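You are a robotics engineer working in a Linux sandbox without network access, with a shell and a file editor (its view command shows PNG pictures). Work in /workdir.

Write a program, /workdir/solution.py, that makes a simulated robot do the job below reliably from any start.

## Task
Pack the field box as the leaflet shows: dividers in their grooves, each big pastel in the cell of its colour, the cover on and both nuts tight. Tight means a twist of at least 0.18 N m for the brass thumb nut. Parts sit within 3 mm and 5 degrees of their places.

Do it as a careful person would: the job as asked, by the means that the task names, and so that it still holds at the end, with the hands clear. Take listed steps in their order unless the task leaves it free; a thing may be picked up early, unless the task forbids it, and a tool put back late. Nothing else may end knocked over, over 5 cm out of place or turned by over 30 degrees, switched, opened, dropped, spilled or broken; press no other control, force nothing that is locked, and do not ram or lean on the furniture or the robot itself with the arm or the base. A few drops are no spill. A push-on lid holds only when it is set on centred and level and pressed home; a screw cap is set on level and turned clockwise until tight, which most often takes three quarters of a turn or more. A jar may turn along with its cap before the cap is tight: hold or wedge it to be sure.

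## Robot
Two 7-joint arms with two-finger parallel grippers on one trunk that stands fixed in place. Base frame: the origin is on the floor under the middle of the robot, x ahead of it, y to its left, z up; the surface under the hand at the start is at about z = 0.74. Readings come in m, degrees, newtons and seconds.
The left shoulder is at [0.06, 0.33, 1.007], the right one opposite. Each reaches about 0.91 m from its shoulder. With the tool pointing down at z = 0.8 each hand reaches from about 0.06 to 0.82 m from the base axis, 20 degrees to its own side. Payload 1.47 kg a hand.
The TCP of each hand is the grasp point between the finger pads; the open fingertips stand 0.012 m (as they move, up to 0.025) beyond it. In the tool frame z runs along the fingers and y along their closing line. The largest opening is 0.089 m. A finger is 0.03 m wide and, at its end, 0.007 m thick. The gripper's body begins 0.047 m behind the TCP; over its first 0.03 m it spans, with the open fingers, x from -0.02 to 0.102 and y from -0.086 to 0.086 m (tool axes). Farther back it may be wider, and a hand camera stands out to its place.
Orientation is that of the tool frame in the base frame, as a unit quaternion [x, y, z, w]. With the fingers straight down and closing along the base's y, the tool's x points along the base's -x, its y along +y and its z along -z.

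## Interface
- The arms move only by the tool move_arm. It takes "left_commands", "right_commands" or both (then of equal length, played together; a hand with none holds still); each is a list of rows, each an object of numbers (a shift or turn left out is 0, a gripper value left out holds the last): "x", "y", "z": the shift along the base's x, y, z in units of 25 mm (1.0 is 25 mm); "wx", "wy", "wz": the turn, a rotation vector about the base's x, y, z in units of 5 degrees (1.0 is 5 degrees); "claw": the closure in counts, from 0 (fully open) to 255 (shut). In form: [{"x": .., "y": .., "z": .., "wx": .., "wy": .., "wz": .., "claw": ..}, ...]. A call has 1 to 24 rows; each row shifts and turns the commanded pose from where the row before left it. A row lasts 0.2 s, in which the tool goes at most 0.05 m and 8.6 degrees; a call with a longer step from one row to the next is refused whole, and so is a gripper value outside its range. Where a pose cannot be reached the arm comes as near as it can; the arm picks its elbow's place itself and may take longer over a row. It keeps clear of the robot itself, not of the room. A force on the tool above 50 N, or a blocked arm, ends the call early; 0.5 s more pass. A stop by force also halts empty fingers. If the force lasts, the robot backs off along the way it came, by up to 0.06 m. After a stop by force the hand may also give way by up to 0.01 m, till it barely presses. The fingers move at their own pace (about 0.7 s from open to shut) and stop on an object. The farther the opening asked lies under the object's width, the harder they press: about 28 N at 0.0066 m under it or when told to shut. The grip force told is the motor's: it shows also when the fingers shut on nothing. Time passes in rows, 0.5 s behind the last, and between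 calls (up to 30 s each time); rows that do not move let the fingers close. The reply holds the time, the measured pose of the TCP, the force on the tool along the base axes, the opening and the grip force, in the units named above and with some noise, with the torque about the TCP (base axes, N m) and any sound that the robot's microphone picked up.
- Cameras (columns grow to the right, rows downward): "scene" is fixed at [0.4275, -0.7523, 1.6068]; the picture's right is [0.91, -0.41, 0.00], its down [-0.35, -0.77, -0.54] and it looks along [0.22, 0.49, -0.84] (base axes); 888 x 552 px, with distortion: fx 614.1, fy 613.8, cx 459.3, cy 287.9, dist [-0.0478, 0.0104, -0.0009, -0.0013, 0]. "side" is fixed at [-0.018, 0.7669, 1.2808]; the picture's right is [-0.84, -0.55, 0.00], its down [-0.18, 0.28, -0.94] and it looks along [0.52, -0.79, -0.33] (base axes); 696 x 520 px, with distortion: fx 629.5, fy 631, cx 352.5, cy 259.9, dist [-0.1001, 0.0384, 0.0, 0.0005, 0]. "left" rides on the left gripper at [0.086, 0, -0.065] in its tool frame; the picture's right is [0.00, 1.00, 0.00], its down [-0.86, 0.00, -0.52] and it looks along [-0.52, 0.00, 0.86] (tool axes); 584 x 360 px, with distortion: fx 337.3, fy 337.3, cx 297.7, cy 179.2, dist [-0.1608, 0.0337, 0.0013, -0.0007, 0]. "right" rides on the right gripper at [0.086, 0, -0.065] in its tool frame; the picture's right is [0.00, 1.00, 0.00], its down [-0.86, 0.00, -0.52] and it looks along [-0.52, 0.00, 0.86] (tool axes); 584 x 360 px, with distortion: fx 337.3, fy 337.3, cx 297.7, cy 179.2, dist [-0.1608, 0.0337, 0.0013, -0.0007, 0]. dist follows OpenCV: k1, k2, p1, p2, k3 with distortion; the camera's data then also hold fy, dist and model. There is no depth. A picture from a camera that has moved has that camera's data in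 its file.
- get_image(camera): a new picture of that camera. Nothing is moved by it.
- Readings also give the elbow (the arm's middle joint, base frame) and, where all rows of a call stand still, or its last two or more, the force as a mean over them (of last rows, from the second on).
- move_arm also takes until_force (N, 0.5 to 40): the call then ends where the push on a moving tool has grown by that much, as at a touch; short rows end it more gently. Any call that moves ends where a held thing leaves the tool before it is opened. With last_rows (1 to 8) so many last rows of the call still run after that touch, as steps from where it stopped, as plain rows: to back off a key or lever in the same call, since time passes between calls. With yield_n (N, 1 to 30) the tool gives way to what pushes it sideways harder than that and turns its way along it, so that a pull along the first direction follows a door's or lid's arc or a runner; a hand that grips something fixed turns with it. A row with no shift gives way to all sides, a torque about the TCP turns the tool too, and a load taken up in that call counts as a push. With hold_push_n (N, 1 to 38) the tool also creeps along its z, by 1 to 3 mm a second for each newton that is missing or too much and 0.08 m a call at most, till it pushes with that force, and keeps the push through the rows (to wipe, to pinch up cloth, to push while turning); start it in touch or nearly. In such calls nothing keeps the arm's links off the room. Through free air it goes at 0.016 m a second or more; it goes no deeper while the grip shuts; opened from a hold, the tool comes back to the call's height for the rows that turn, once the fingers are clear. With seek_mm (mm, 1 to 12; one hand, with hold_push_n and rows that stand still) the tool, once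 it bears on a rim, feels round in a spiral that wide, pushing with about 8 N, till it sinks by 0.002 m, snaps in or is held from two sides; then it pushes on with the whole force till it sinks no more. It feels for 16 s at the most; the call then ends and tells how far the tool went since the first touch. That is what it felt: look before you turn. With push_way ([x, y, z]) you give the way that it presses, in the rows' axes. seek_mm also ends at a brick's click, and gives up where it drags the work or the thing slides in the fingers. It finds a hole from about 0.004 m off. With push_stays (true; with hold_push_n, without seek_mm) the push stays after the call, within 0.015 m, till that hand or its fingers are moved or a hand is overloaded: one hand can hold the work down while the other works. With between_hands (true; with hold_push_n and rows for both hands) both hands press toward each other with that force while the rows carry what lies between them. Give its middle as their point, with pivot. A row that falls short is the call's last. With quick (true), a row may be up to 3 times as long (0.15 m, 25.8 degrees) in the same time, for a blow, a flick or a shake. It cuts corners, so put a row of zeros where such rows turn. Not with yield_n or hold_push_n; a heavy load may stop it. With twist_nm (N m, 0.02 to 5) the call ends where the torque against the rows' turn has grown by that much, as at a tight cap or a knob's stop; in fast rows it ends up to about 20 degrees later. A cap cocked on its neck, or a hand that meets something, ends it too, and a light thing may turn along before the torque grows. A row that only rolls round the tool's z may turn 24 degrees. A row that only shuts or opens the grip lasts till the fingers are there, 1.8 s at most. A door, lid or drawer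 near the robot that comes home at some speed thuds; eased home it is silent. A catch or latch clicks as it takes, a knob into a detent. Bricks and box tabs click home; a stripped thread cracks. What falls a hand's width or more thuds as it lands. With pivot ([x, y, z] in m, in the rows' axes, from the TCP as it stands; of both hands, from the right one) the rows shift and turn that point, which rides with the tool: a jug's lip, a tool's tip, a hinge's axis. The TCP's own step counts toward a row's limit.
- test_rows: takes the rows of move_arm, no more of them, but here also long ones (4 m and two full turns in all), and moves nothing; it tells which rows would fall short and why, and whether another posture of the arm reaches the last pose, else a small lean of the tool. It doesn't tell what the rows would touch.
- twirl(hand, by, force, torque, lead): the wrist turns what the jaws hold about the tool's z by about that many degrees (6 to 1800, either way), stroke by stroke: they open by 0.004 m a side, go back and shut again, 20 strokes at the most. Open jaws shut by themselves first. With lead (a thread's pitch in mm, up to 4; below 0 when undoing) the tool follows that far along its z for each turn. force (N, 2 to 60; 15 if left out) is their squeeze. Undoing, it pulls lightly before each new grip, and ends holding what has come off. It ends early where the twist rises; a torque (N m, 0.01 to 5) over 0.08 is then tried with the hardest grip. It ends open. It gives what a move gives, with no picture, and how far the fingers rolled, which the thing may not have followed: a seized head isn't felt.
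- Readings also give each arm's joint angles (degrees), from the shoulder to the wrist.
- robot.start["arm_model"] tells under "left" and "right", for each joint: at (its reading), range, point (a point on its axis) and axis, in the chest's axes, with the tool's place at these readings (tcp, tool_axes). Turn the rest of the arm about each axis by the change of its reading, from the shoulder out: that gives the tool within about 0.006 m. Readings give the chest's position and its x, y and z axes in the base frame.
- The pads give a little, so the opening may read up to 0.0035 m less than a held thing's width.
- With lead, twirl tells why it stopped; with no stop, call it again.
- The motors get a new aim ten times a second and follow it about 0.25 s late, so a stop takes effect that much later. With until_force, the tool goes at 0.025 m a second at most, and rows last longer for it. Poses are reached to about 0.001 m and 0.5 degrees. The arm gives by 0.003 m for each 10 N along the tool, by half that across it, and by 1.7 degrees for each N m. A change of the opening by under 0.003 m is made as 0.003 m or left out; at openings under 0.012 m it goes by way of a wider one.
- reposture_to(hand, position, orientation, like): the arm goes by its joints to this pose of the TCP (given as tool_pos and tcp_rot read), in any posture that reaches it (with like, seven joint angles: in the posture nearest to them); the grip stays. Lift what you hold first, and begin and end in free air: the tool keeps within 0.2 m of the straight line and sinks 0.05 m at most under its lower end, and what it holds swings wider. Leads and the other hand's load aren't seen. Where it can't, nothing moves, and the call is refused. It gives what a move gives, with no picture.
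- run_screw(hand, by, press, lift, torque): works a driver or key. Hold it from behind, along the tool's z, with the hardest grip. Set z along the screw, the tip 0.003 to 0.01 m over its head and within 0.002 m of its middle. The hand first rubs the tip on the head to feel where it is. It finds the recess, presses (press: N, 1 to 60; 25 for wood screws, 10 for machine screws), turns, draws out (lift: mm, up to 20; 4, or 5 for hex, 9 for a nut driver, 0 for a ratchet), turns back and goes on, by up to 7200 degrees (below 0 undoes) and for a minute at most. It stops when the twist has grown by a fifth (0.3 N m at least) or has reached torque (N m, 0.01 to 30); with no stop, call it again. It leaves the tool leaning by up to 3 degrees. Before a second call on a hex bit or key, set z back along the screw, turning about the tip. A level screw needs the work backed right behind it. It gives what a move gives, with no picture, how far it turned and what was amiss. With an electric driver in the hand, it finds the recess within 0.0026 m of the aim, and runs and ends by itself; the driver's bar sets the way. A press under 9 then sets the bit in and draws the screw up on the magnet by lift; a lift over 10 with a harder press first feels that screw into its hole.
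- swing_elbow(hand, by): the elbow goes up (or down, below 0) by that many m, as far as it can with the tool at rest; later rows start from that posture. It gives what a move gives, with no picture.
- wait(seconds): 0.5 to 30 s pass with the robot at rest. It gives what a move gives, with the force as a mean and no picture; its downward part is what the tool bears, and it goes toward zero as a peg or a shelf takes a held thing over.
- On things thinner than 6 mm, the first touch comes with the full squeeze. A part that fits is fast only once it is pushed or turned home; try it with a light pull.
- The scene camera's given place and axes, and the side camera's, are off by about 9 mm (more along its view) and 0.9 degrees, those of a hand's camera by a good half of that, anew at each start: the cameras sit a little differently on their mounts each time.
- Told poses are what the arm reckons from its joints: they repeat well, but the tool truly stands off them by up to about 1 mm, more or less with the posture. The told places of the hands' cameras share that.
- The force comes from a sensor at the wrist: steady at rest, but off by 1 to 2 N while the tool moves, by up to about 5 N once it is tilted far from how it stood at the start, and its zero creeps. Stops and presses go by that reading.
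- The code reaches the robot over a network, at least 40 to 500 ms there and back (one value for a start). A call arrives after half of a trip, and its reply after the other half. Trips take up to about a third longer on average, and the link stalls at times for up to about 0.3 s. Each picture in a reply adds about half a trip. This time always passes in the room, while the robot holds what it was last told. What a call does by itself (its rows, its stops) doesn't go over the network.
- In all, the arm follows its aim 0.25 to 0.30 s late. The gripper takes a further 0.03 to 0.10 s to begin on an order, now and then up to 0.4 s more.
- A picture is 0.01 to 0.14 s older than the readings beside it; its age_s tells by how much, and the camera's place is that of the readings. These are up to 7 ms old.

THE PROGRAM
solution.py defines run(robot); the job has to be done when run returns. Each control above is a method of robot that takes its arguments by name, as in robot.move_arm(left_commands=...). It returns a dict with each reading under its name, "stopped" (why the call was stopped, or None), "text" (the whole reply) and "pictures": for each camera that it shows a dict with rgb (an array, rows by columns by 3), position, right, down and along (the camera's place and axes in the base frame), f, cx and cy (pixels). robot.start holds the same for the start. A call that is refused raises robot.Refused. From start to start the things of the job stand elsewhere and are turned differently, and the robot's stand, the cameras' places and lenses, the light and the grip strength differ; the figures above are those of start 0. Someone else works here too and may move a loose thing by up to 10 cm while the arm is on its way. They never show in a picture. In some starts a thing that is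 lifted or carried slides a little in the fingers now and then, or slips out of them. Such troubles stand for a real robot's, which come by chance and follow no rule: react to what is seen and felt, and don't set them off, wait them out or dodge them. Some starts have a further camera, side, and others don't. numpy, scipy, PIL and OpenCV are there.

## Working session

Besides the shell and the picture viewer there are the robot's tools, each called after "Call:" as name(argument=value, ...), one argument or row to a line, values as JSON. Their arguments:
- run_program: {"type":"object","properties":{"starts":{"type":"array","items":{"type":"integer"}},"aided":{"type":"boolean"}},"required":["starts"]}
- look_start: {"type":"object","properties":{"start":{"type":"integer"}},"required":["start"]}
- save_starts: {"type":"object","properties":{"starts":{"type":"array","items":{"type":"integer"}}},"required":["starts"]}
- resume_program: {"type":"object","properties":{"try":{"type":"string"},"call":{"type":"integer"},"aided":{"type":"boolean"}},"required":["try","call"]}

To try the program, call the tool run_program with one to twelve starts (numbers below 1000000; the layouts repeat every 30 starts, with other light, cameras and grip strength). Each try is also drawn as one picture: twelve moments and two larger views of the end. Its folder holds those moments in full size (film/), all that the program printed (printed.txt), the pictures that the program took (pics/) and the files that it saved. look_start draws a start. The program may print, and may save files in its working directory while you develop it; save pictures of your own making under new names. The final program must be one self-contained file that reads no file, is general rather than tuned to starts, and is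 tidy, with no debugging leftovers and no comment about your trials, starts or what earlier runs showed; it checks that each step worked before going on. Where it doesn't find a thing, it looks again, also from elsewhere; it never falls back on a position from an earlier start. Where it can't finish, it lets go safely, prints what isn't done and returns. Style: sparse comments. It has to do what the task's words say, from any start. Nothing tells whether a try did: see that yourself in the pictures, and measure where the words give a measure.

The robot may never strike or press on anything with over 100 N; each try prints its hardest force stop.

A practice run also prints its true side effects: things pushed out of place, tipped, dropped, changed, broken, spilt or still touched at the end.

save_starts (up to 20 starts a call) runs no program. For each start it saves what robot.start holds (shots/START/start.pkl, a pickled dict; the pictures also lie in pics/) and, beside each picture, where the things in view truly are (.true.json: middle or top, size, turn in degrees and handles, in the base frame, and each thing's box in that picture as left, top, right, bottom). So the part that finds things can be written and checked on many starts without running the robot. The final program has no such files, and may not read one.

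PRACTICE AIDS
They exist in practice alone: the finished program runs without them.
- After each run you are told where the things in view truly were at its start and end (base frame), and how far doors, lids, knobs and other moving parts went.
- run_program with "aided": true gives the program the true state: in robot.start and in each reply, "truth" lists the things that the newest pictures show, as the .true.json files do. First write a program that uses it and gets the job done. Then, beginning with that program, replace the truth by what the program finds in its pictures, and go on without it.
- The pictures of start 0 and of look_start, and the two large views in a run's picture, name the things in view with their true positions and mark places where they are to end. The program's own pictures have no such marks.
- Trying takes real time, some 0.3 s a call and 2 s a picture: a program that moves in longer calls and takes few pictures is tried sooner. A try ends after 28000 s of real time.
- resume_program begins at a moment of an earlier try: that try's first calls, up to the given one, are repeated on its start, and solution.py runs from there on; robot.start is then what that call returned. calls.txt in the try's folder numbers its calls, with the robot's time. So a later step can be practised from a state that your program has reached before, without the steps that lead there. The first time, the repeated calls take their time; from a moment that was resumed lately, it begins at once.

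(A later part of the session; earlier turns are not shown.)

```bash
cd /workdir; sed -n 1,330p src/g_job.py
```

```text
# ---------------------------------------------------------------- the job

PARKED = np.array([0.35, 0.4, 1.0])
MIRROR = np.diag([1, -1, 1, 1])
HANDOVER = frame((0.57, -0.05, 0.94), spin(Z, -90))


def spiral(count):
    """Offsets to try one after another, about a millimetre apart and the smallest first."""
    steps = np.arange(count)
    return MM * np.sqrt(steps)[:, None] * np.c_[np.cos(2.4 * steps), np.sin(2.4 * steps), 0 * steps]


class Job:
    def __init__(self, robot):
        self.robot, self.arm, self.helper = robot, Arm(robot, "right"), Arm(robot, "left")
        self.mount, self.light, self.box, self.box_lost = MOUNT, (128.0, 1.0), None, False
        self.load, self.held, self.missed = None, None, []
        self.long = [Divider("long divider", frame(turn=spin(Z, 90)), (-74.5, 0), 88.8, (-44, 0, 44), 0, 60)]
        self.shorts = [Divider("short divider", frame(y * MM * Y), (30, -90.5), 72.6, (0,), -25, 50) for y in (44, 0, -44)]
        self.pastels = [Pastel(colour, None) for colour in PAINTS]
        self.cover = Cover("cover", frame(6 * MM * Z))
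        self.nuts = [Nut("nut", frame((0, y * MM, 13.5 * MM))) for y in (-100, 100)]
        self.dividers = self.long + self.shorts
        self.parts = [self.cover, *self.pastels, *self.dividers, *self.nuts]

    # ---- moving and looking

    @property
    def safe_height(self):
        if self.box is None:
            return 0.95
        tops = [apply(T, grid_on(bounds, (2, 2, 2)))[:, 2].max() for T, bounds in self.solids(self.load and self.load[0])]
        return max(self.box[2, 3] + 66 * MM, max(tops) + 34 * MM)

    def go(self, T, width=None):
        """Travels to a pose over the top of everything."""
        height = self.safe_height
        if self.arm.T[2, 3] < height - 3 * MM:
            self.arm.rise(height - self.arm.T[2, 3], 15 * MM)
        over = shifted(T, max(height - T[2, 3], 0) * Z)
        self.arm.move(over, width)
        if over[2, 3] > T[2, 3] + MM:
            self.arm.move(T, step=15 * MM)

    def unfold(self):
        """Brings the right arm into its elbow-up posture, high over the table."""
        self.arm.rise(max(0.95 - self.arm.T[2, 3], 0), 30 * MM)
        self.arm.posture(frame((0.58, -0.25, 0.98), attitude(0)), (9, 12, 0, 100, 0, 65, 9))

    def view(self):
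        picture = self.robot.get_image(camera="right")["pictures"]["right"]
        return View(picture, self.arm.width, self.mount, self.light)

    def look(self, point, distance, yaw, lean, aside=0.0):
        T = outlook(np.asarray(point, float), distance, yaw, lean, aside)
        self.go(shifted(T, max(self.safe_height - T[2, 3], 0) * Z), OPEN)
        return self.view()

    def overview(self, x, ys):
        return [self.look((x, y, 0.74), 0.42, 0, 31) for y in ys]

    def stereo(self, T, lean=12):
        """Two views of a pose, one from each side of its x axis."""
        side = azimuth(T[:3, 3])
        yaw = side + wrapped(heading(T[:3, 1] if abs(T[2, 0]) > 0.9 else np.cross(Z, T[:3, 0])) - 90 - side, 180)
        return [self.look(T[:3, 3], 0.185, yaw, lean, aside) for aside in (-0.07, 0.07)]

    # ---- the box

    def find_box(self, views, centre, radius):
        found = []
        for view in views:
            level = view.image.mean(2)
            dark = np.clip(2.2 - 2.4 * level / np.percentile(level, 65), 0, 1).astype(np.float32)
            found += scan([view], [dark], centre, radius, (0.16, 0.22), np.arange(-45, 46, 3), border=12 * MM)
        T, score = best(found)
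        if score < 0.3:
            raise Trouble("the box is not in sight")
        guesses = [T @ frame((x * MM, y * MM, 0)) for x in (-10, 0, 10) for y in (-24, -12, 0, 12, 24)]
        return best(fit(views, BOX, guess, spread((10, 10, 4), (0.01, 0.01, 4)), (12, 8, 5, 3)) for guess in guesses)[0]

    def settle_in(self, x, ys):
        """Finds the box, calibrates the hand camera on it and reads the colours of its cells."""
        wide = self.overview(x, ys)
        self.mount = mount_from_fingers(wide)
        for view in wide:
            view.mount = self.mount
        self.box = self.find_box(wide, np.array([x, np.mean(ys), 0.784]), 0.4)
        close = [self.look(self.box[:3, 3], 0.23, 0, 28)]
        self.box = self.find_box(close, self.box[:3, 3], 0.06)
        close += [self.look(self.box[:3, 3], 0.2, yaw, lean) for yaw, lean in ((80, 15), (135, 10), (0, 5), (-90, 15), (-125, 15))]
        self.mount, self.box, agreement = calibrate(wide + close, self.box)
        if agreement < 0.78:
            raise Trouble("the box does not look as it should")

        def colours(views, bounds):
            points = apply(self.box, grid_on(bounds, (30, 30, 2)))
            return np.concatenate([view.colours(points) for view in views])

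        white = np.median(colours(wide, block((-210, -95), (-370, 370), (-33, -33))), 0)
        table = np.median(tint_of(colours(wide, block((-300, -225), (-370, 370), (-44, -44))) / white), 0)
        self.light = white, np.clip(TABLE_TINT / np.linalg.norm(table), 0.7, 1.5)
        smudges = []
        for cell in CELLS:
            tints = self.light[1] * tint_of(colours(close[:1], slab(14, 7, (-25, -25)) + cell) / white)
            smudges.append(tints.mean(0))
        misfit = np.linalg.norm(np.array([PAINTS[p.colour] for p in self.pastels])[:, None] - 1.3 * np.array(smudges), axis=2)
        for pastel, cell in zip(self.pastels, linear_sum_assignment(misfit ** 2)[1]):
            pastel.target = frame(CELLS[cell] + (FLOOR + pastel.rise) * Z)
        self.pastels.sort(key=lambda pastel: tuple(-pastel.target[:2, 3]))
        for view in wide:
            view.light = self.light
        self.sight_all(wide + self.overview(x - 0.12, np.array(ys) - 0.14))

    def refit_box(self, views, covers=()):
        box, agreement = fit(views, BOX, self.box, spread((3, 3, 0.5), (0.001, 0.001, 1)), (7, 4, 2.5, 2.5), covers=covers)
        self.box_lost = agreement < 0.4
        if self.box_lost:
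            raise Trouble("the box is not where it was")
        self.box = box

    def refind_box(self):
        views = [self.look(self.box[:3, 3], 0.3, 0, 25, aside) for aside in (-0.08, 0.08)]
        self.box = self.find_box(views, self.box[:3, 3], 0.13)
        self.refit_box(self.stereo(self.box))

    def ground(self, points):
        return np.array([self.box[2, 3] + (FLOOR if within(self.box, BATTENS, point) else
                                           BOARD if within(self.box, PACKING_BOARD, point) else TABLE) for point in points])

    def solids(self, skip=None):
        solids = [(self.box, bounds) for bounds in (PACKING_BOARD, BATTENS, CRADLES, *WALLS, *STUDS)]
        solids += [(part.home, part.stand) for part in self.dividers if part.home is not None]
        return solids + [solid for part in self.parts if part is not skip for solid in part.solids()]

    def covers(self, skip):
        """What can hide a part."""
        return ([(self.box, WALLS)] + [(part.pose, part.bulk) for part in self.dividers if part.done and part is not skip]
                + [(part.home, part.battens) for part in self.dividers if part.home is not None and isinstance(skip, Divider)])

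    # ---- finding the parts

    def taken(self, part, place):
        """Whether what shows at this place is something else."""
        local = apply(inverse(self.box), place)
        if local[0] > PACKING_BOARD[1, 0] + 30 * MM:
            return True
        solids = [(other.pose, other.bulk[-1]) for other in self.parts if other is not part and other.pose is not None]
        if part.strayed is not None:
            return any(encloses(T, bounds, place, 2 * MM) for T, bounds in solids)
        solids += [(other.home, other.stand) for other in self.dividers if other is not part and other.home is not None]
        return within(self.box, BATTENS, place, -5 * MM) or any(
            encloses(T, bounds, np.r_[place[:2], apply(T, bounds.mean(0))[2]], 4 * MM) for T, bounds in solids)

    def sunken(self, part, T):
        points = apply(T, part.shape.points[::5])
        return any(z < (BOARD if within(self.box, BOARD_TOP, point) else TABLE) - 5 * MM
                   for point, z in zip(points, points[:, 2] - self.box[2, 3]))

    def unexplained(self, part, view):
        """The mask of a divider's wood with the table and the known wooden things dimmed."""
        known = [solid for other in [self.cover, *self.dividers] if other is not part for solid in other.solids()]
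        known += [(other.home, other.stand) for other in self.dividers if other.home is not None]
        new = view.covered([(self.box, BOARD_TOP)]) * (1 - view.covered(known))
        return part.masks([view])[0] * (0.3 + 0.7 * new)

    def candidates(self, part, views, centre, radius):
        """Rough poses where something like the part shows, the likeliest first."""
        masks, sweeps = part.masks(views), []
        if part.strayed is None:
            sweeps = [([view], [mask], BOARD) for view, mask in zip(views, masks)]
        elif isinstance(part, Divider):
            masks = [self.unexplained(part, view) for view in views]
        found = []
        for seen, images, height in sweeps or [(views, masks, height * MM) for height in range(-52, 34, 11)]:
            found += scan(seen, images, np.r_[centre[:2], self.box[2, 3] + height + part.rise], radius, part.size, part.yaws, 8)
        return [(T, score) for T, score in ranked(found) if not self.taken(part, T[:3, 3])]

    def sight(self, part, views, centre, radius):
        """Seeks the part near a place and measures its pose; tells whether it is there."""
        strayed = part.strayed is not None
        measure = functools.partial(part.tumbled, covers=self.covers(part)) if strayed else part.measure
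        results, tried, least = [], [], 0.15 if strayed else 0.3
        for T, score in self.candidates(part, views, centre, radius):
            if score < least or len(tried) == 4 + 4 * strayed:
                break
            if strayed and any(apart(T, other) < 15 * MM for other in tried):
                continue
            tried.append(T)
            T, agreement = measure(views, T, self.ground)
            if agreement > part.least and not self.taken(part, apply(T, part.bulk[-1].mean(0))) and not self.sunken(part, T):
                results.append((T, score * agreement ** 4))
                least = max(least, 0.8 * score * agreement)
        if not results:
            return False
        part.pose = best(results)[0]
        if isinstance(part, Divider) and not strayed:
            part.home = part.pose
        return True

    def sight_all(self, views):
        for part in self.parts:
            if part.pose is None and part.strayed is None:
                self.sight(part, views, apply(self.box, (-0.1, 0, 0)), 0.5)

    def search(self, part, attempt):
        """Seeks a part round where it was lost, or all over the table."""
        x, y = self.box[:2, 3]
        if part.strayed is not None and attempt % 2 == 0:
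            centre = np.r_[part.strayed[:2], self.box[2, 3] + BOARD]
            views = [self.look(centre, 0.27, yaw + 20 * attempt, 15, aside) for yaw, aside in ((0, -0.08), (0, 0.08), (-70, 0))]
            return self.sight(part, views, centre, 0.17)
        near, ys = ((0.1, (-0.3, 0, 0.27)), (0.2, (0.2, -0.1, -0.4)), (0.04, (-0.4, -0.15, 0.15)))[attempt % 3]
        views = self.overview(x - near, y + np.array(ys))
        self.sight_all(views)
        if part.pose is None:
            part.strayed = self.box[:3, 3] if part.strayed is None else part.strayed
            self.sight(part, views, apply(self.box, (-0.1, 0, 0)), 0.5)

    def locate(self, part):
        """Measures the part from close by, seeking it from afar when it is not where it was."""
        attempts = itertools.count()
        for _ in range(7):
            if part.pose is None:
                self.search(part, next(attempts))
            if part.pose is None:
                continue
            before = part.pose
            views = self.stereo(before)
            if not self.sight(part, views, before[:3, 3], 0.03) and not self.sight(part, views, before[:3, 3], 0.13):
                part.pose = None
            elif apart(before, part.pose) < 20 * MM:
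                return self.sight_round(part, views)
        raise Trouble("it is not in sight")

    def sight_round(self, part, views):
        """Measures the small parts close to a part, also such as may have come there unseen."""
        for other in self.pastels + self.nuts:
            distance = 0 if other.pose is None else apart(other.pose, part.pose)
            if other is part or other.done or distance > 0.17:
                continue
            if 0 < distance < 85 * MM:
                if self.sight(other, views, other.pose[:3, 3], 0.03):
                    continue
                if all(view.shows(other.pose[None, :3, 3], self.covers(other)) for view in views):
                    other.pose = None
            if other.pose is None or not isinstance(other, Nut):
                self.sight(other, views, part.pose[:3, 3], 85 * MM)

    def check(self, part, views, leniency=1.0):
        """Measures whether the part sits at its place."""
        target = self.box @ part.target
        T, agreement = part.at(views, target, covers=self.covers(part))
        part.pose, part.strayed = T if agreement > 0.45 else None, target[:3, 3]
        off = np.abs(untwist(inverse(target) @ T)) / part.slack
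        part.done = agreement > 0.45 and max(np.hypot(*off[:2]), *off[2:]) < leniency

    def into_box(self, T):
        """Two views from straight over a row of cells."""
        views = self.stereo(shifted(T, -22 * MM * X), 24)
        self.refit_box(views)
        return views

    def review(self):
        """Looks over all that is in the box once more."""
        if self.box_lost:
            self.refind_box()
        for x in (36 * MM, -36 * MM):
            views = self.into_box(self.box @ frame(x * X))
            for part in [pastel for pastel in self.pastels if pastel.target[0, 3] * x > 0] + self.dividers * (x > 0):
                self.check(part, views, 1.4)
        for part in self.dividers:
            if not part.done:
                self.check(part, self.stereo(self.box @ part.target), 1.4)

    def near_place(self, part):
        return part.pose is not None and apart(part.pose, self.box @ part.target) < 12 * MM

    # ---- taking a part

    def goals(self, part, tool):
        """The poses of the part at its place that a hand holding it like this can reach."""
        poses = [turned(self.box @ part.target, flip) for flip in part.flips]
        return [T for T in poses if reachable(T @ tool) and reachable(shifted(T @ tool, 25 * MM * Z))]

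    def goal(self, part, tool):
        poses = self.goals(part, tool) or [turned(self.box @ part.target, flip) for flip in part.flips]
        return min(poses, key=lambda T: abs(lean_and_yaw(T @ tool)[3] - part.facing))

    def choose(self, part):
        """The best grasp that has room; one that can't go to the part's place serves to lay it out."""
        near = [(T, bounds) for T, bounds in self.solids(part) if within(T, bounds, part.pose[:3, 3], 0.2)]
        relief, options = Relief(self.box, near), []
        for pose, way in part.grasps():
            T = pose @ way.tool
            if T[2, 2] < -0.4:
                misses = sum(np.abs((T - missed)[:3] / (0.15, 0.15, 0.15, 7 * MM)).max() < 1 for missed in self.missed)
                options.append((way.cost + abs(swivel(T)) / 300 + 1.5 * misses, T, way))
        fallback = None
        for cost, T, way in sorted(options, key=lambda option: option[0]):
            if fallback and cost > fallback[0] + 4:
                break
            if not (reachable(T) and reachable(T @ frame(-50 * MM * Z))):
                continue
            if relief.room(T, way.opening, way.width) < 0.8 * MM - way.further / 2:
                continue
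            if way.final and self.goals(part, way.tool):
                return T, way
            fallback = fallback or (cost, T, way._replace(final=False))
        if not fallback:
            raise Trouble("the fingers have no room round it")
        return fallback[1:]

    def seize(self, part, way, T):
        arm = self.arm
        arm.seize(way.width)
        self.load, self.held = (part, way), part.gripped(inverse(arm.T) @ T @ inverse(way.tool), way)

    def grasp_point(self):
        """Where the fingertips are in the frame of the held part."""
        return apply(inverse(self.held), tip(self.arm.width) * Z)

    def take(self, part):
        T, way = self.choose(part)
        self.missed.append(T)
        self.go(T @ frame(-50 * MM * Z), way.opening)
        view = self.view()
```

```bash
cd /workdir; sed -n 330,700p src/g_job.py
```

```text
        view = self.view()
        seen, agreement = part.follow([view], part.pose, spread(3, 1), (10, 6, 4, 2.5), covers=self.covers(part))
        ray = unit((part.pose - view.camera)[:3, 3])
        if agreement < 0.35 or np.linalg.norm(np.cross((seen - part.pose)[:3, 3], ray)) > 3 * MM:
            raise Trouble("it has moved")
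        self.arm.reach_for(T, way.further)
        self.seize(part, way, T)
        self.missed = []

    def cell_of(self, part):
        """The pose at the middle of the cell that a pastel lies in, if any."""
        place = apply(inverse(self.box), part.pose[:3, 3])
        for cell in CELLS:
            if isinstance(part, Pastel) and (np.abs(place - cell) < (8 * MM, 14 * MM, 1)).all() and place[2] < -11 * MM:
                return self.box @ frame((place[0], cell[1], FLOOR + part.rise))
        return None

    def straddle(self, part, pose):
        """Sinks the fingers on both sides of a pastel in a cell; one that lies against a wall is drawn to the middle."""
        arm = self.arm
        way = max(part.pinches, key=lambda way: reachable(pose @ way.tool) + 2 * bool(self.goals(part, way.tool)))
        T = pose @ way.tool
        self.go(shifted(T, 15 * MM * Z), 18 * MM)
        arm.steer(shifted(T, 15 * MM * Z), [tip(way.width) * Z], 0.4 * MM)
        arm.lower(T[2, 3] + 8 * MM, 2.5, 2 * MM)
        for squeeze in (17, 15, 13, 12, 12):
            arm.grip(way.opening)
            arm.lower(T[2, 3] - 2 * MM, 2.5)
            if arm.T[2, 3] < T[2, 3] + 1.5 * MM:
                break
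            arm.grip(squeeze * MM)
        return way, T

    def nudge(self, part, pose):
        """Pinches a pastel in its own cell and shifts it to the middle, a bit beyond since it tends to roll back."""
        arm, target = self.arm, self.box @ part.target
        x, y, *_, yaw = untwist(inverse(target) @ turned(part.pose, 180 * (part.pose[0, 0] < 0)))
        way, _ = self.straddle(part, pose)
        arm.grip(17.5 * MM)
        beyond = np.clip(y / 2, -MM, MM) * (abs(y) < 3.5 * MM)
        T = target @ twist((-x, -beyond, MM, 0, 0, -np.clip(yaw, -0.05, 0.05))) @ inverse(target) @ arm.T
        arm.move(T, step=MM)
        arm.steer(T, [tip(way.width) * Z], 0.4 * MM)
        arm.grip(24 * MM)
        arm.rise(28 * MM, 7 * MM)
        self.check(part, self.into_box(target), min(1 + 0.06 * part.nudges, 1.3))
        part.nudges += 1

    def stand_up(self, part):
        """Rights a divider: the left hand takes its end, rolls it upright and hands it back."""
        arm, helper, way = self.arm, self.helper, part.holds[2]
        if self.grasp_point()[0] < -20 * MM:
            self.held = turned(self.held, 180)
        offered = min((rolled(HANDOVER, roll) for roll in (0, 90, 180, 270)), key=lambda T: (T @ inverse(self.held))[2, 2])
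        by_end = max((turned(part.by_end.tool, flip) for flip in (0, 180)), key=lambda tool: (offered @ tool)[:3, 0] @ (X - Z))
        end = offered @ by_end
        self.go(shifted(offered, -0.1 * Y) @ inverse(self.held))
        helper.posture(end @ frame(-70 * MM * Z), (-68, 95, 81, 122, -3, 35, -6 - 90 * end[2, 0]))
        helper.grip(part.by_end.opening)
        self.go(offered @ inverse(self.held))
        if helper.feel(end, 5, 5 * MM):
            raise Trouble("the left hand met it")
        helper.seize(part.by_end.width)
        self.release(40 * MM, 60 * MM)
        helper.move(HANDOVER @ by_end)
        T = helper.T @ inverse(by_end) @ way.tool
        arm.move(T @ frame(-50 * MM * Z), way.opening)
        arm.reach_for(T, way.further)
        self.seize(part, way, T)
        self.park_helper()

    def fetch(self, cover):
        """The left hand brings a cover that is too far for the right one next to the box."""
        helper, relief = self.helper, Relief(self.box, self.solids(cover))
        here = turned(cover.pose, 180 * (cover.pose[0, 0] < 0))
        places = [self.box @ frame((10 * MM, y * MM, BOARD + 6 * MM)) for y in (245, 260, 275)]
        plans = [(way, there) for there in places for way in sorted(cover.holds, key=lambda way: way.cost)
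                 if relief.heights(apply(there, cover.shape.points), 3 * MM).max() < there[2, 3] - 5 * MM
                 and all(reachable(MIRROR @ T @ way.tool @ MIRROR) for T in (here, there))]
        if not plans:
            raise Trouble("it is out of reach")
        way, there = plans[0]
        self.unfold()
        helper.posture(shifted(here @ way.tool, 0.15 * Z), (-15, 25, 0, 85, 0, 50, -15))
        helper.move(here @ way.tool @ frame(-50 * MM * Z), way.opening)
        helper.reach_for(here @ way.tool)
        helper.seize(way.width)
        helper.rise(20 * MM, 5 * MM)
        helper.move(shifted(there @ way.tool, 20 * MM * Z), step=10 * MM)
        helper.feel(shifted(there @ way.tool, -3 * MM * Z))
        cover.pose = there
        self.park_helper()

    def park_helper(self):
        helper = self.helper
        helper.grip(helper.width + 26 * MM)
        helper.move(helper.T @ frame(-70 * MM * Z), step=15 * MM)
        helper.rise(max(0.93 - helper.T[2, 3], 0), 30 * MM)
        helper.posture(frame(PARKED, attitude(0)), (-14, -10, 0, 110, 0, 70, -14))

    def check_hold(self, part):
        """Measures how the part lies in the fingers now."""
        view = self.view()
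        T, agreement = part.in_hand(view, view.tool @ self.held)
        if agreement < 0.25:
            raise Trouble("it does not lie in the fingers as it should")
        self.held = inverse(view.tool) @ T
        return view, [(T, part.bulk)]

    def release(self, opening, back=28 * MM):
        part, _ = self.load
        part.pose, self.load = self.arm.T @ self.held, None
        self.arm.grip(opening)
        self.arm.move(self.arm.T @ frame(-back * Z), step=7 * MM)

    def free_poses(self, part, way):
        """Poses of the hand that set the held part down on the board, the most level and the nearest first."""
        relief = Relief(self.box, self.solids(part))
        spots = apply(self.box, grid_on(block((-188, -98), (-330, 330), (-33, -33)), (10, 45, 2))[::2])
        spots = spots[relief.heights(spots, 38 * MM) < spots[:, 2] + MM]
        spots = sorted(spots, key=lambda spot: np.linalg.norm(spot - self.arm.T[:3, 3]))[::2]
        level = Rotation.from_matrix(part.levelling(self.arm.T @ self.held)).as_rotvec(degrees=True)
        turns = [spin(level, share) @ self.arm.T[:3, :3] for share in np.linspace(1, 0, 2 + int(np.linalg.norm(level) / 4))]
        turns = [turn for turn in turns if turn[2, 0] > -0.52 and turn[2, 2] < -0.5]
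        for turn, spot, yaw in itertools.product(turns, spots, (-90, 90, -120, 120, -60, 60, 0)):
            turn = spin(Z, yaw - 90 - heading(turn[:, 1])) @ turn
            T = frame(spot - turn @ self.held[:3, 3], turn)
            points = apply(T @ self.held, part.shape.points)
            T[2, 3] += spot[2] - points[:, 2].min()
            if reachable(T) and reachable(shifted(T, 70 * MM * Z)) and relief.heights(points, 20 * MM).max() < spot[2] + MM:
                room = relief.room(T, way.opening, way.width)
                if room > -6 * MM:
                    yield shifted(T, max(-room, 0) * Z)

    def lay_out(self):
        """Sets the held part down where it can be taken better; it feels whether the spot is really free."""
        (part, way), blocked = self.load, []
        for T in self.free_poses(part, way):
            if len(blocked) < 4 and all(apart(T, other) > 60 * MM for other in blocked):
                self.go(shifted(T, 30 * MM * Z))
                self.arm.feel(shifted(T, -4 * MM * Z), 2.5, 2 * MM)
                if self.arm.T[2, 3] < T[2, 3] + 9 * MM:
                    part.strayed = (T @ self.held)[:3, 3]
                    return self.release(way.opening)
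                blocked.append(T)
        raise Trouble("there is no free spot to set it down")

    def put_back(self):
        """Returns the held part to where it came from."""
        part, way = self.load
        pose = part.home if isinstance(part, Divider) and way.final and part.home is not None else part.pose
        T = min((turned(pose, flip) @ inverse(self.held) for flip in (0, 180)), key=lambda T: abs(swivel(T)))
        self.go(shifted(T, 25 * MM * Z))
        self.arm.feel(shifted(T, -2 * MM * Z))
        part.strayed = None if pose is getattr(part, "home", None) else pose[:3, 3]
        self.release(way.opening)

    # ---- putting the parts in place

    def hover(self, part, way, height):
        """Brings the part over its place and looks at both."""
        self.go(shifted(self.goal(part, way.tool) @ inverse(self.held), height * Z))
        view, covers = self.check_hold(part)
        if isinstance(part, (Divider, Pastel)):
            self.refit_box([view], covers)
        return view, covers

    def sink(self, part, way, entry, slack, offsets):
        """Lowers the part to its place. Where it rubs, the aim gives way; where it meets a rim, the next offset is tried."""
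        arm, offsets = self.arm, list(offsets)
        goal, free = self.goal(part, way.tool) @ inverse(self.held), arm.weigh()
        for _ in range(len(offsets) + 8):
            aim = shifted(goal, goal[:3, :3] @ offsets[0] * (1, 1, 0))
            T = shifted(aim, (entry + 2 * MM) * Z)
            arm.move(T, step=3 * MM)
            arm.steer(T, apply(self.held, part.guides), 0.3 * MM)
            if not arm.lower(T[2, 3] - 5 * MM, 2, 0.9 * MM) and arm.weigh()[2] < free[2] + 0.8:
                arm.lower(goal[2, 3] - 5 * MM, 3)
                height = arm.T[2, 3] - goal[2, 3]
                if height < slack:
                    return True
                if height < entry - 3 * MM:
                    goal, entry, offsets = aim, height, list(spiral(8) * 0.3)
            push = (arm.weigh() - free) * (1, 1, 0)
            if np.linalg.norm(push) > 0.8:
                goal = shifted(goal, 0.5 * MM * unit(push))
            else:
                del offsets[0]
            arm.rise(4 * MM, 2 * MM)
            if not offsets:
                break
        return False

    def square(self, part, way):
        """Presses the divider down on a wall of the box, which levels it and tells how deep it is held."""
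        T = self.goal(part, way.tool) @ inverse(self.held)
        T = frame(apply(self.box, np.r_[part.rest, 0]) * (1, 1, 0) + (T[2, 3] + 25 * MM) * Z, T[:3, :3])
        self.go(shifted(T, 14 * MM * Z))
        if not self.arm.lower(T[2, 3] - 18 * MM, 12, 2 * MM) or self.arm.T[2, 3] < T[2, 3] - 5 * MM:
            raise Trouble("it does not lie in the fingers as it should")
        pose = self.arm.T @ self.held
        self.held = inverse(self.arm.T) @ frame(np.r_[pose[:2, 3], self.box[2, 3] + 25 * MM], part.levelling(pose) @ pose[:3, :3])

    def put_divider(self, part, way):
        offsets = spiral(17) * (0.5, 0.25, 0)
        for further in np.split(offsets[1:], 4):
            self.square(part, way)
            self.hover(part, way, 33 * MM)
            if not 18 * MM < self.grasp_point()[0] < 50 * MM:
                raise Trouble("it has slid in the fingers")
            if self.sink(part, way, 25 * MM, 8 * MM, [offsets[0], *further]):
                self.arm.lower(self.arm.T[2, 3] - 9 * MM, 8)
                self.release(14 * MM)
                views = self.stereo(self.box @ part.target)
                self.refit_box(views)
                return self.check(part, views)
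        raise Trouble("it does not go in")

    def put_pastel(self, part, way):
        """The fingers don't reach the cell's floor, so it falls the last bit."""
        arm = self.arm
        self.hover(part, way, 38 * MM)
        T = self.goal(part, way.tool) @ inverse(self.held)
        ribs = np.concatenate([grid_on(bounds, (2, 2, 2)) for bounds in hand_blocks(way.width)[1::3]])
        T[2, 3] += self.box[2, 3] - MM - apply(T, ribs)[:, 2].min()
        arm.move(shifted(T, 22 * MM * Z), step=4 * MM)
        arm.steer(shifted(T, 22 * MM * Z), [self.held[:3, 3]], 0.5 * MM)
        if arm.feel(T, 3, 1.5 * MM) and apart(arm.T, T) > 5 * MM:
            raise Trouble("it does not go into its cell")
        self.release(25.5 * MM)
        self.check(part, self.into_box(self.box @ part.target))

    def put_cover(self, part, way):
        self.hover(part, way, 28 * MM)
        if not self.sink(part, way, 19 * MM, 6 * MM, spiral(16) * 0.5):
            raise Trouble("it does not go on")
        self.release(OPEN)
        self.check(part, self.stereo(self.box @ part.target))

    def put_nut(self, part, way):
        view, covers = self.hover(part, way, 36 * MM)
        stud, _ = fit([view], STUD, self.box @ part.target, spread((1, 1, 0.01), 0.001), (8, 5, 3, 2.5), covers=covers)
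        part.target = inverse(self.box) @ stud
        if not self.sink(part, way, 13 * MM, 11 * MM, spiral(9) * 0.5):
            raise Trouble("it does not go on its stud")
        self.release(way.opening, 0)
        self.tighten(part, 6 * MM)

    def tighten(self, part, height):
        """Turns a nut down from that height until it is tight, setting the hand straight every second turn."""
        arm, way = self.arm, part.turning
        T = self.goal(part, way.tool) @ way.tool
        for turns in range(0, 12, 2):
            arm.move(shifted(T, max(height - turns * MM, MM) * Z), way.opening, 3 * MM)
            stopped = arm.call("twirl", hand="right", by=720, torque=0.25, lead=1.0)
            if stopped:
                break
        arm.grip(way.opening)
        arm.rise(28 * MM, 7 * MM)
        self.check(part, self.stereo(self.box @ part.target))
        part.done = part.done and "torque" in (stopped or "")

    def retighten(self, part):
        """Backs off a nut that sits on its stud, which frees one that is cocked, and turns it down again."""
        way = part.turning
        height = np.clip(part.pose[2, 3] - (self.box @ part.target)[2, 3], MM, 8 * MM)
        T = shifted(self.goal(part, way.tool) @ way.tool, height * Z)
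        self.go(T @ frame(-25 * MM * Z), way.opening)
        self.arm.reach_for(T, way.further)
        self.arm.call("twirl", hand="right", by=-450, lead=-1.0)
        self.tighten(part, min(height + MM, 6 * MM))

    # ---- the course of the work

    def advance(self, part, put):
        """One go at bringing a part to its place, or to where it can be taken better."""
        if self.arm.contorted():
            self.unfold()
        if self.box_lost:
            self.refind_box()
        if not self.near_place(part):
            self.locate(part)
        if isinstance(part, Nut) and self.near_place(part):
            return self.retighten(part)
        if part is self.cover and not any(reachable(pose @ way.tool) and self.goals(part, way.tool) for pose, way in part.grasps()):
            return self.fetch(part)
        cell = self.cell_of(part)
        if cell is None:
            self.take(part)
        elif self.near_place(part):
            return self.nudge(part, cell)
        else:
            self.seize(part, *self.straddle(part, cell))
        self.arm.rise(14 * MM, 4 * MM)
        if isinstance(part, Divider) and not self.load[1].final:
            self.stand_up(part)
        return put(*self.load) if self.load[1].final else self.lay_out()

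    def recover(self, part):
        """Sets down what the hands still hold and gets them clear."""
        arm, helping = self.arm, apart(self.helper.T, frame(PARKED)) > 50 * MM
        upright_divider = isinstance(part, Divider) and self.load and self.load[1].final
        for set_down in [self.put_back] if upright_divider or part is self.cover else [self.lay_out, self.put_back]:
            if arm.holding:
                with contextlib.suppress(Trouble):
                    set_down()
        if self.load:
            part.pose, part.strayed, self.load = None, (arm.T @ self.held)[:3, 3], None
        elif part.pose is not None and (helping or self.near_place(part)):
            part.pose, part.strayed = None, part.pose[:3, 3]
        if arm.holding:
            arm.grip(arm.width + 8 * MM)
        arm.rise(max(self.safe_height - arm.T[2, 3], 0))
        if helping:
            self.park_helper()

    def pack(self, parts, put):
        """Works on each of the parts until it is seen at its place; tells whether all are."""
        for _, part, _ in itertools.product(range(2), parts, range(6)):
            if not part.done:
                try:
                    self.advance(part, put)
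                except Trouble as trouble:
                    print(f"{part.name}: {trouble}")
                    with contextlib.suppress(Trouble):
                        self.recover(part)
        return all(part.done for part in parts)

    def prepare(self):
        for x, ys in ((0.63, (-0.55, -0.25, 0.05)), (0.68, (0.0, -0.2, -0.45)), (0.57, (-0.5, -0.2, 0.1))):
            try:
                self.helper.move(frame(PARKED, self.helper.T[:3, :3]))
                self.unfold()
                return self.settle_in(x, ys)
            except Trouble as trouble:
                print(f"box: {trouble}")
                self.box = None
        raise Trouble("the box was not found")

    def fill(self):
        stages = (self.long, self.put_divider), (self.shorts, self.put_divider), (self.pastels, self.put_pastel)
        for _ in range(3):
            if not all(self.pack(*stage) for stage in stages):
                return False
            with contextlib.suppress(Trouble):
                self.review()
                if all(part.done for parts, _ in stages for part in parts):
                    return True
        return all(self.pack(*stage) for stage in stages)

    def work(self):
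        self.prepare()
        if self.fill() and self.pack([self.cover], self.put_cover):
            self.pack(self.nuts, self.put_nut)


def run(robot):
    job = Job(robot)
    try:
        job.work()
    except Trouble as trouble:
        print(trouble)
    undone = [part.name for part in job.parts if not part.done]
    print("Not done: " + ", ".join(undone) if undone else "The field box is packed.")
```

```bash
cd /workdir; cat src/b_arm.py; cat src/a_geo.py; cat tmp/dev.py
```

```text
# ---------------------------------------------------------------- the arm

SHOULDER = np.array([0.06, -0.33, 1.007])
WIDTHS = np.array([0, 5.6, 11.6, 22.8, 32.8, 46.7, 68, 88.7]) * MM
COUNTS = [255, 240, 220, 190, 160, 120, 60, 0]
TIPS = np.array([24.4, 25.2, 25.5, 25.2, 24.9, 23.4, 19.3, 12.4]) * MM
OPEN = WIDTHS[-1]


def tip(width):
    """How far the fingertips stand beyond the TCP."""
    return np.interp(width, WIDTHS, TIPS)


def claw(width):
    return {"claw": float(np.interp(width, WIDTHS, COUNTS))}


def azimuth(point):
    return heading(point - SHOULDER)


def swivel(T):
    """How far the hand is turned from facing away from the shoulder."""
    return wrapped(heading(bend(T[:3, 2], -Z) @ T[:3, 0]) - azimuth(T[:3, 3]))


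def lean_and_yaw(T):
    """Splits an attitude so that blending two of them keeps the last joint in its range."""
    return np.r_[Rotation.from_matrix(bend(-Z, T[:3, 2])).as_rotvec(degrees=True), swivel(T) + azimuth(T[:3, 3])]


def reachable(T):
    """Whether the arm gets there with its elbow up and its wrist bent well away from straight."""
    down = T[:3, 2]
    flange = T[:3, 3] - 0.247 * down - SHOULDER
    wrist = flange - 0.076 * unit(flange - flange @ down * down)
    span = np.linalg.norm(wrist)
    if not 0.17 < span < 0.642 or abs(swivel(T)) > 150:
        return False
    forearm = angle(wrist, -Z) - np.degrees(np.arccos((span ** 2 + 0.0346) / (0.702 * span))) - 12
    return np.degrees(np.arctan2(down @ unit(wrist * (1, 1, 0)), -down[2])) < forearm - 15


class Arm:
    def __init__(self, robot, side):
        self.robot, self.side, self.holding = robot, side, None
        self.note(robot.start)

    def read(self, name):
        return self.reply[f"{self.side}_{name}"]

    def note(self, reply):
        self.reply = reply
        self.T = frame(self.read("tool_pos"), Rotation.from_quat(self.read("tcp_rot")).as_matrix())
        self.width = self.read("gripper_width")

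    def call(self, control, **arguments):
        """Tells why the call was stopped, if it was."""
        try:
            self.note(getattr(self.robot, control)(**arguments))
        except self.robot.Refused as refusal:
            raise Trouble(str(refusal)) from refusal
        if self.holding and self.width < self.holding / 2:
            self.holding = None
            raise Trouble("it slipped out of the fingers")
        return self.reply.get("stopped")

    def run(self, plan, **options):
        """Plays the rows that `plan` gives for the present pose; tells whether a touch ended them."""
        for _ in range(8):
            rows = plan()
            stopped = self.call("move_arm", **{f"{self.side}_commands": rows[:24]}, **options)
            if "left the tool" in (stopped or ""):
                self.weigh()
            elif stopped and options:
                return True
            elif stopped:
                raise Trouble(stopped)
            elif len(rows) <= 24:
                return False
        raise Trouble("the arm does not get there")

    def rows(self, T, width, step):
        shift = T[:3, 3] - self.T[:3, 3]
        a, b = lean_and_yaw(self.T), lean_and_yaw(T)
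        n = int(np.ceil(max(np.linalg.norm(shift) / step, np.linalg.norm(b - a) / 8, 1)))
        turns = [spin(v[:3], 1) @ attitude(v[3]) for v in np.linspace(a, b, n + 1)]
        rows = []
        for before, after in zip(turns, turns[1:]):
            turn = Rotation.from_matrix(after @ before.T).as_rotvec(degrees=True)
            rows.append(dict(zip(("x", "y", "z", "wx", "wy", "wz"), map(float, np.r_[shift / n / 0.025, turn / 5]))))
        if width is not None:
            rows[0].update(claw(width))
        return rows + [{"x": 0.0}] * (step > 5 * MM)

    def move(self, T, width=None, step=30 * MM, **options):
        return self.run(lambda: self.rows(T, width, step), **options)

    def steer(self, T, points, tolerance):
        """Brings these points of the tool's frame over where T has them; joints that stick make it take a few tries."""
        for _ in range(10):
            if np.abs(apply(self.T, points) - apply(T, points))[:, :2].max() < tolerance:
                return
            self.move(self.T @ twist(0.6 * untwist(inverse(self.T) @ T)), step=3 * MM)

    def lower(self, height, force, step=MM):
        """Feels straight down to that height."""
        return self.feel(shifted(self.T, (height - self.T[2, 3]) * Z), force, step)

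    def feel(self, T, force=2.5, step=MM):
        return self.move(T, step=step, until_force=force)

    def reach_for(self, T, further=0.0):
        """Feels the last stretch to a grasp."""
        self.feel(T @ frame(-8 * MM * Z), 6, 5 * MM)
        if self.feel(T @ frame(further * Z), 3, 1.5 * MM):
            if apart(self.T, T) > 3.5 * MM:
                raise Trouble("the fingers met something")
            self.rise(MM)

    def weigh(self):
        """The force on the resting hand."""
        self.call("wait", seconds=0.5)
        return np.array(self.read("ft_force"))

    def rise(self, by, step=10 * MM):
        self.move(shifted(self.T, by * Z), step=step)

    def grip(self, width):
        self.holding = None
        self.run(lambda: [claw(width)])

    def seize(self, width):
        """Shuts the fingers on something that wide."""
        opening = self.width
        self.grip(0)
        if not max(width - 4.5 * MM, width / 2) < self.width < width + 2.5 * MM:
            self.grip(opening)
            raise Trouble("the fingers did not close on it")
        self.holding = self.width

    def contorted(self):
        joints = self.read("joint angles")
        return abs(joints[2]) > 50 or abs(joints[4]) > 90 or joints[5] < 5

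    def posture(self, T, joints):
        stopped = self.call("reposture_to", hand=self.side, position=T[:3, 3].tolist(), like=list(map(float, joints)),
                            orientation=Rotation.from_matrix(T[:3, :3]).as_quat().tolist())
        if stopped:
            raise Trouble(stopped)
"""Packs the field box: dividers, pastels, cover and nuts, guided by the right hand's camera."""
import contextlib
import copy
import functools
import itertools
from collections import namedtuple

import cv2
import numpy as np
from scipy.optimize import linear_sum_assignment
from scipy.spatial import ConvexHull
from scipy.spatial.transform import Rotation

MM = 0.001
X, Y, Z = np.eye(3)


class Trouble(Exception):
    """A step did not work."""


# ---------------------------------------------------------------- frames

def frame(place=(0, 0, 0), turn=np.eye(3)):
    T = np.eye(4)
    T[:3, :3], T[:3, 3] = turn, place
    return T


def spin(axis, degrees):
    return Rotation.from_rotvec(np.radians(degrees) * np.asarray(axis, float)).as_matrix()


def twist(v):
    return frame(v[:3], Rotation.from_rotvec(v[3:]).as_matrix())


def untwist(T):
    return np.r_[T[:3, 3], Rotation.from_matrix(T[:3, :3]).as_rotvec()]


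def inverse(T):
    return frame(-T[:3, 3] @ T[:3, :3], T[:3, :3].T)


def apply(T, points):
    return np.asarray(points) @ T[:3, :3].T + T[:3, 3]


def shifted(T, by):
    return frame(T[:3, 3] + by, T[:3, :3])


def turned(T, yaw):
    return T @ frame(turn=spin(Z, yaw))


def apart(A, B):
    return np.linalg.norm(A[:3, 3] - B[:3, 3])


def unit(v):
    return v / np.maximum(np.linalg.norm(v, axis=-1, keepdims=True), 1e-12)


def heading(v):
    return np.degrees(np.arctan2(v[1], v[0]))


def wrapped(degrees, period=360):
    return (degrees + period / 2) % period - period / 2


def angle(a, b):
    return np.degrees(np.arctan2(np.linalg.norm(np.cross(a, b)), np.dot(a, b)))


def bend(a, b):
    """The shortest turn that takes direction a to direction b."""
    return spin(unit(np.cross(a, b)), angle(a, b))


def attitude(yaw, lean=0.0, roll=0.0):
    """Fingers down, camera on the side `yaw`; `lean` swings the fingertips towards that side."""
    return spin(Z, yaw) @ spin(Y, -lean) @ spin(X, roll) @ np.diag([1.0, -1.0, -1.0])


import pickle, time, traceback
T0 = time.time()
_LOG = open('log.txt', 'w')
def LOG(*a):
    print(*a, file=_LOG, flush=True)
def F(T):
    v = untwist(T); return '[%s|%s]' % (' '.join('%.1f' % x for x in v[:3] * 1e3), ' '.join('%.1f' % x for x in np.degrees(v[3:])))
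def P(T):
    v = lean_and_yaw(T); return '[%s|%.1f %.1f %.1f]' % (' '.join('%.1f' % x for x in T[:3, 3] * 1e3), v[0], v[1], v[3])
def O(T):
    return 'None' if T is None else '(%s y%.1f p%.1f t%.1f)' % (' '.join('%.1f' % x for x in T[:3, 3] * 1e3), heading(T[:3, 0]), 90 - angle(T[:3, 0], Z), angle(T[:3, 2], Z))
REC = dict(views=[], events=[])
RNG = np.random.default_rng(OPTS.get('seed', 0) + int(time.time()) * (not OPTS.get('seed')))
class Proxy:
    def __init__(s, r): s.r = r; s.start = r.start; s.Refused = r.Refused; s.n = 0; s.truth = None; s.fuse = None; s.was = None
    def __getattr__(s, k):
        def f(**a):
            s.n += 1
            if k == 'move_arm' and JOB.load and JOB.arm.holding and 'right_commands' in a and 'until_force' not in a and OPTS.get('drop'):
                part = JOB.load[0]; kind = type(part).__name__
                if s.was is not JOB.load:
                    s.was = JOB.load; n = getattr(part, 'drops', 0)
                    s.fuse = RNG.integers(*OPTS.get('fuse', (3, 30))) if RNG.random() < OPTS['drop'].get(kind, 0) and n < OPTS.get('most', 1) else None
                rows = a['right_commands']
                if s.fuse is not None:
                    if s.fuse < len(rows) or len(rows) > 3 and (JOB.near_target() if s.fuse < 99 else 0):
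                        i = min(s.fuse, len(rows) - 1); rows = [dict(r) for r in rows[:i + 3]]; rows[i].update(claw(min(JOB.arm.width + .012, OPEN))); s.fuse = None
                        part.drops = getattr(part, 'drops', 0) + 1
                        s.r.move_arm(right_commands=rows); s.n += 1; a = dict(right_commands=[claw(0)]); LOG('  ** forced drop of', part.name, 'row', i, 'of', len(rows))
                    else: s.fuse -= len(rows)
            r = getattr(s.r, k)(**a)
            if r.get('truth') and k == 'get_image': s.truth = r['truth']['things'] if isinstance(r['truth'], dict) else r['truth']
            if k == 'get_image':
                p = dict(r['pictures']['right']); p['png'] = cv2.imencode('.png', p.pop('rgb'))[1]
                REC['views'].append(dict(call=s.n, pic=p, truth=s.truth, width=JOB.arm.width))
            elif k not in ('move_arm', 'wait'): LOG('      %d %s %s t=%.0f' % (s.n, k, r.get('stopped'), r.get('time_s', 0)), r[a.get('hand', 'right') + '_tool_pos'], np.int32(r[a.get('hand', 'right') + '_joint angles']), [l for l in r['text'].split('\n') if 'roll' in l or 'strok' in l])
            elif r.get('stopped') and 'as was asked' not in r['stopped']: LOG('      %d STOP' % s.n, r['stopped'])
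            for l in r.get('text', '').split('\n'):
                if 'sound' in l or 'heard' in l or 'microph' in l: LOG('      %d HEARD' % s.n, l)
            return r
        return f
Job.near_target = lambda s: np.linalg.norm((s.arm.T[:3, 3] - (s.box @ s.load[0].target)[:3, 3])[:2]) < .03 and s.arm.T[2, 3] > .845
def truth_of(part):
    tr = [t for t in JOB.robot.truth or [] if part.name in t['name'] and 'yaw' in t]
    if not tr: return ''
    T = JOB.arm.T @ JOB.held if JOB.load and JOB.load[0] is part else part.pose
    if T is None: return str([(t['centre'], t['yaw'], t['tilt']) for t in tr])
    t = min(tr, key=lambda t: np.linalg.norm(t['centre'] - T[:3, 3]))
    c = T[:3, 3] + T[:3, 2] * (-.0125 if 'div' in part.name else .0105 if 'cover' in part.name else 0)
    off = '' if JOB.load else ' OFF(%s y%.0f)' % (' '.join('%.1f' % x for x in (t['centre'] - apply(JOB.truebox(), part.target[:3, 3])) * 1e3), wrapped(t['yaw'], 90)) if within(JOB.box, BATTENS, t['centre']) else ''
    return off + ' ERR(%s y%.1f tilt%.0f)' % (' '.join('%.1f' % x for x in (c - t['centre']) * 1e3), wrapped(heading(T[:3, 0]) - t['yaw'], 90), t['tilt'])
def wrap(cls, name, post):
    old = getattr(cls, name)
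    def f(s, *a, **k):
        try: r = old(s, *a, **k)
        except Trouble as e:
            if not hasattr(e, 'said'): LOG('  !! %s: %s' % (name, e)); e.said = 1
            raise
        post(s, r, *a, **k); return r
    setattr(cls, name, f)
_fit = fit
LAST = [0]
def fit(views, shape, guess, *a, **k):
    T, q = _fit(views, shape, guess, *a, **k); LAST[0] = q
    if shape is STUD: LOG('   stud', F(inverse(guess) @ T), '%.2f' % q)
    return T, q
def _mv(s, r, T, width=None, step=0.03, **o):
    e = s.T[:3, 3] - T[:3, 3]; d = np.degrees(untwist(s.T @ inverse(T))[3:])
    if r or np.linalg.norm(e) > .0025 or np.abs(d).max() > 1.5 or s.side == 'left':
        LOG('    %d %s %s %s e %s %s F %s w %.1f %s' % (s.robot.n, s.side[0], 'feel' if o else 'move', P(s.T), np.round(e * 1e3, 1), np.round(d, 1), s.read('ft_force'), s.width * 1e3, 'TOUCH' if r else ''), np.int32(s.read('joint angles')) if not o else '')
wrap(Arm, 'move', _mv)
wrap(Arm, 'grip', lambda s, r, w: LOG('    %d %s grip %.1f -> %.1f F %s z %.1f' % (s.robot.n, s.side[0], w * 1e3, s.width * 1e3, s.read('ft_force'), s.T[2, 3] * 1e3)))
def ev(kind, part, T): REC['events'].append(dict(kind=kind, name=part.name, T=T, view=len(REC['views']) - 1, box=JOB.box))
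wrap(Job, 'settle_in', lambda s, r, *a: (LOG('box', O(s.box), 'mount', F(inverse(MOUNT) @ s.mount), s.light, [p.colour for p in s.pastels]), REC.update(mount=s.mount, light=s.light, box=s.box)))
wrap(Job, 'sight_all', lambda s, r, *a: LOG('all; missing', [p.name for p in s.parts if p.pose is None]))
_sight = Job.sight
def sight(s, p, views, centre, radius):
    t = time.process_time(); before = p.pose; r = _sight(s, p, views, centre, radius)
    if p.strayed is not None or not r:
        LOG('   sight', p.name, 'strayed' * (p.strayed is not None), len(views), 'views to', len(REC['views']) - 1, 'r', radius, O(p.pose) if r else None, truth_of(p) if r else '', 'cpu %.0f' % (time.process_time() - t))
        REC['events'].append(dict(kind='sight', name=p.name, part=s.parts.index(p), T=p.pose if r else None, view=len(REC['views']) - 1, n=len(views), centre=centre, radius=radius, box=s.box, state=state(s), before=before))
    return r
Job.sight = sight
def state(s): return [{k: getattr(p, k) for k in ('pose', 'done', 'home', 'target', 'strayed') if hasattr(p, k)} for p in s.parts]
wrap(Job, 'locate', lambda s, r, p: (LOG('  located', p.name, O(p.pose), truth_of(p)), ev('located', p, p.pose)))
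wrap(Job, 'choose', lambda s, r, p: LOG('  chose %.2f' % r[1].cost, P(r[0]), 'rel', P(r[1].tool), r[1][2:], np.int32(s.arm.reply['right_joint angles'])))
wrap(Job, 'refit_box', lambda s, r, *a: LAST[0] < .7 and LOG('   box', O(s.box), '%.2f' % LAST[0]))
Q = [0]
for c in (Part, Divider, Pastel, Cover, Nut):
    for n in ('in_hand', 'at'):
        if n in c.__dict__: wrap(c, n, lambda s, r, *a, **k: Q.__setitem__(0, r[1]))
def _st(s, r, T, points, tol): LOG('    %d steered' % s.robot.n, np.round((apply(s.T, points) - apply(T, points))[:, :2].ravel() * 1e3, 1), '%.1f' % (s.T[2, 3] * 1e3))
wrap(Arm, 'steer', _st)
_ch = Job.check_hold
def check_hold(s, p, *a):
    H = s.held
    try: return _ch(s, p, *a)
    finally: LOG('   held', F(inverse(H) @ s.held), '%.2f' % Q[0], truth_of(p)); ev('held', p, s.arm.T @ s.held)
Job.check_hold = check_hold
wrap(Job, 'check', lambda s, r, p, *a: (LOG('  in place', p.name, p.done, F(inverse(s.box @ p.target) @ p.pose) if p.pose is not None else None, '%.2f' % Q[0], truth_of(p)), ev('placed', p, p.pose)))
for n in ('take', 'lay_out', 'sink', 'recover', 'put_pastel', 'put_nut', 'put_cover', 'put_divider', 'hover', 'stand_up', 'straddle', 'nudge', 'put_back', 'review', 'retighten', 'fetch'): wrap(Job, n, lambda *a, **k: None)
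_advance = Job.advance
def advance(s, part, *a):
    LOG('== %s call %d t=%.0f real=%.0f' % (part.name, s.robot.n, s.arm.reply['time_s'], time.time() - T0))
    pickle.dump(dict(mount=s.mount, light=s.light, box=s.box, order=[p.name for p in s.pastels], parts=state(s)), open('state_%d.pkl' % s.robot.n, 'wb'))
    if time.time() - T0 > OPTS.get('limit', 4000): raise SystemError('limit')
    try: return _advance(s, part, *a)
    except Trouble as e:
        if not hasattr(e, 'said'): LOG('  !!', e)
        raise
Job.advance = advance
_init = Job.__init__
def init(s, r):
    global JOB
    JOB = s; _init(s, r)
    s.truebox = lambda: ([frame(np.r_[t['centre'][:2], .7845], spin(Z, wrapped(t['yaw'], 90))) for t in s.robot.truth if t['name'].endswith('field box')] + [s.box])[0]
    if OPTS.get('no_twirl'): s.tighten = lambda p, h: (s.arm.rise(.03), setattr(p, 'done', True), LOG('  nut on', truth_of(p)))
    if OPTS.get('only'):
        for p in s.parts:
            if type(p).__name__ not in OPTS['only']: p.skip = True
Job.__init__ = init
if OPTS.get('state'):
    def settle_in(s, *a):
        d = pickle.load(open('/workdir/runs/' + OPTS['state'] + '.pkl', 'rb')); s.mount, s.light, s.box = d['mount'], d['light'], d['box']
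        for p, q in zip(s.parts, d['parts']): p.__dict__.update({k: v for k, v in q.items() if k != 'target' or isinstance(p, Pastel)})
        s.pastels.sort(key=lambda p: d['order'].index(p.name)); REC.update(mount=s.mount, light=s.light, box=s.box); s.robot.n = int(OPTS['state'].split('_')[-1])
    Job.prepare = lambda s: settle_in(s)
    _fill = Job.fill
    Job.fill = lambda s: s.cover.done or _fill(s)
if OPTS.get('only'):
    _pack = Job.pack
    Job.pack = lambda s, parts, put: type(parts[0]).__name__ in OPTS['only'] and _pack(s, parts, put) or all(p.done for p in parts)
_sq = Job.square
def square(s, p, w):
    H = s.held; _sq(s, p, w); LOG('   squared', F(inverse(H) @ s.held))
Job.square = square
if OPTS.get('test'): exec(open('/workdir/tmp/%s.py' % OPTS['test']).read())
_run = run
def run(robot):
    try: _run(Proxy(robot))
    except Exception: LOG(traceback.format_exc()); print(traceback.format_exc()[-300:])
    finally: LOG('END t=%.0f cpu=%.0f' % (JOB.arm.reply['time_s'], time.process_time()), [p.name for p in JOB.parts if not p.done]); pickle.dump(REC, open('rec.pkl', 'wb'))
```

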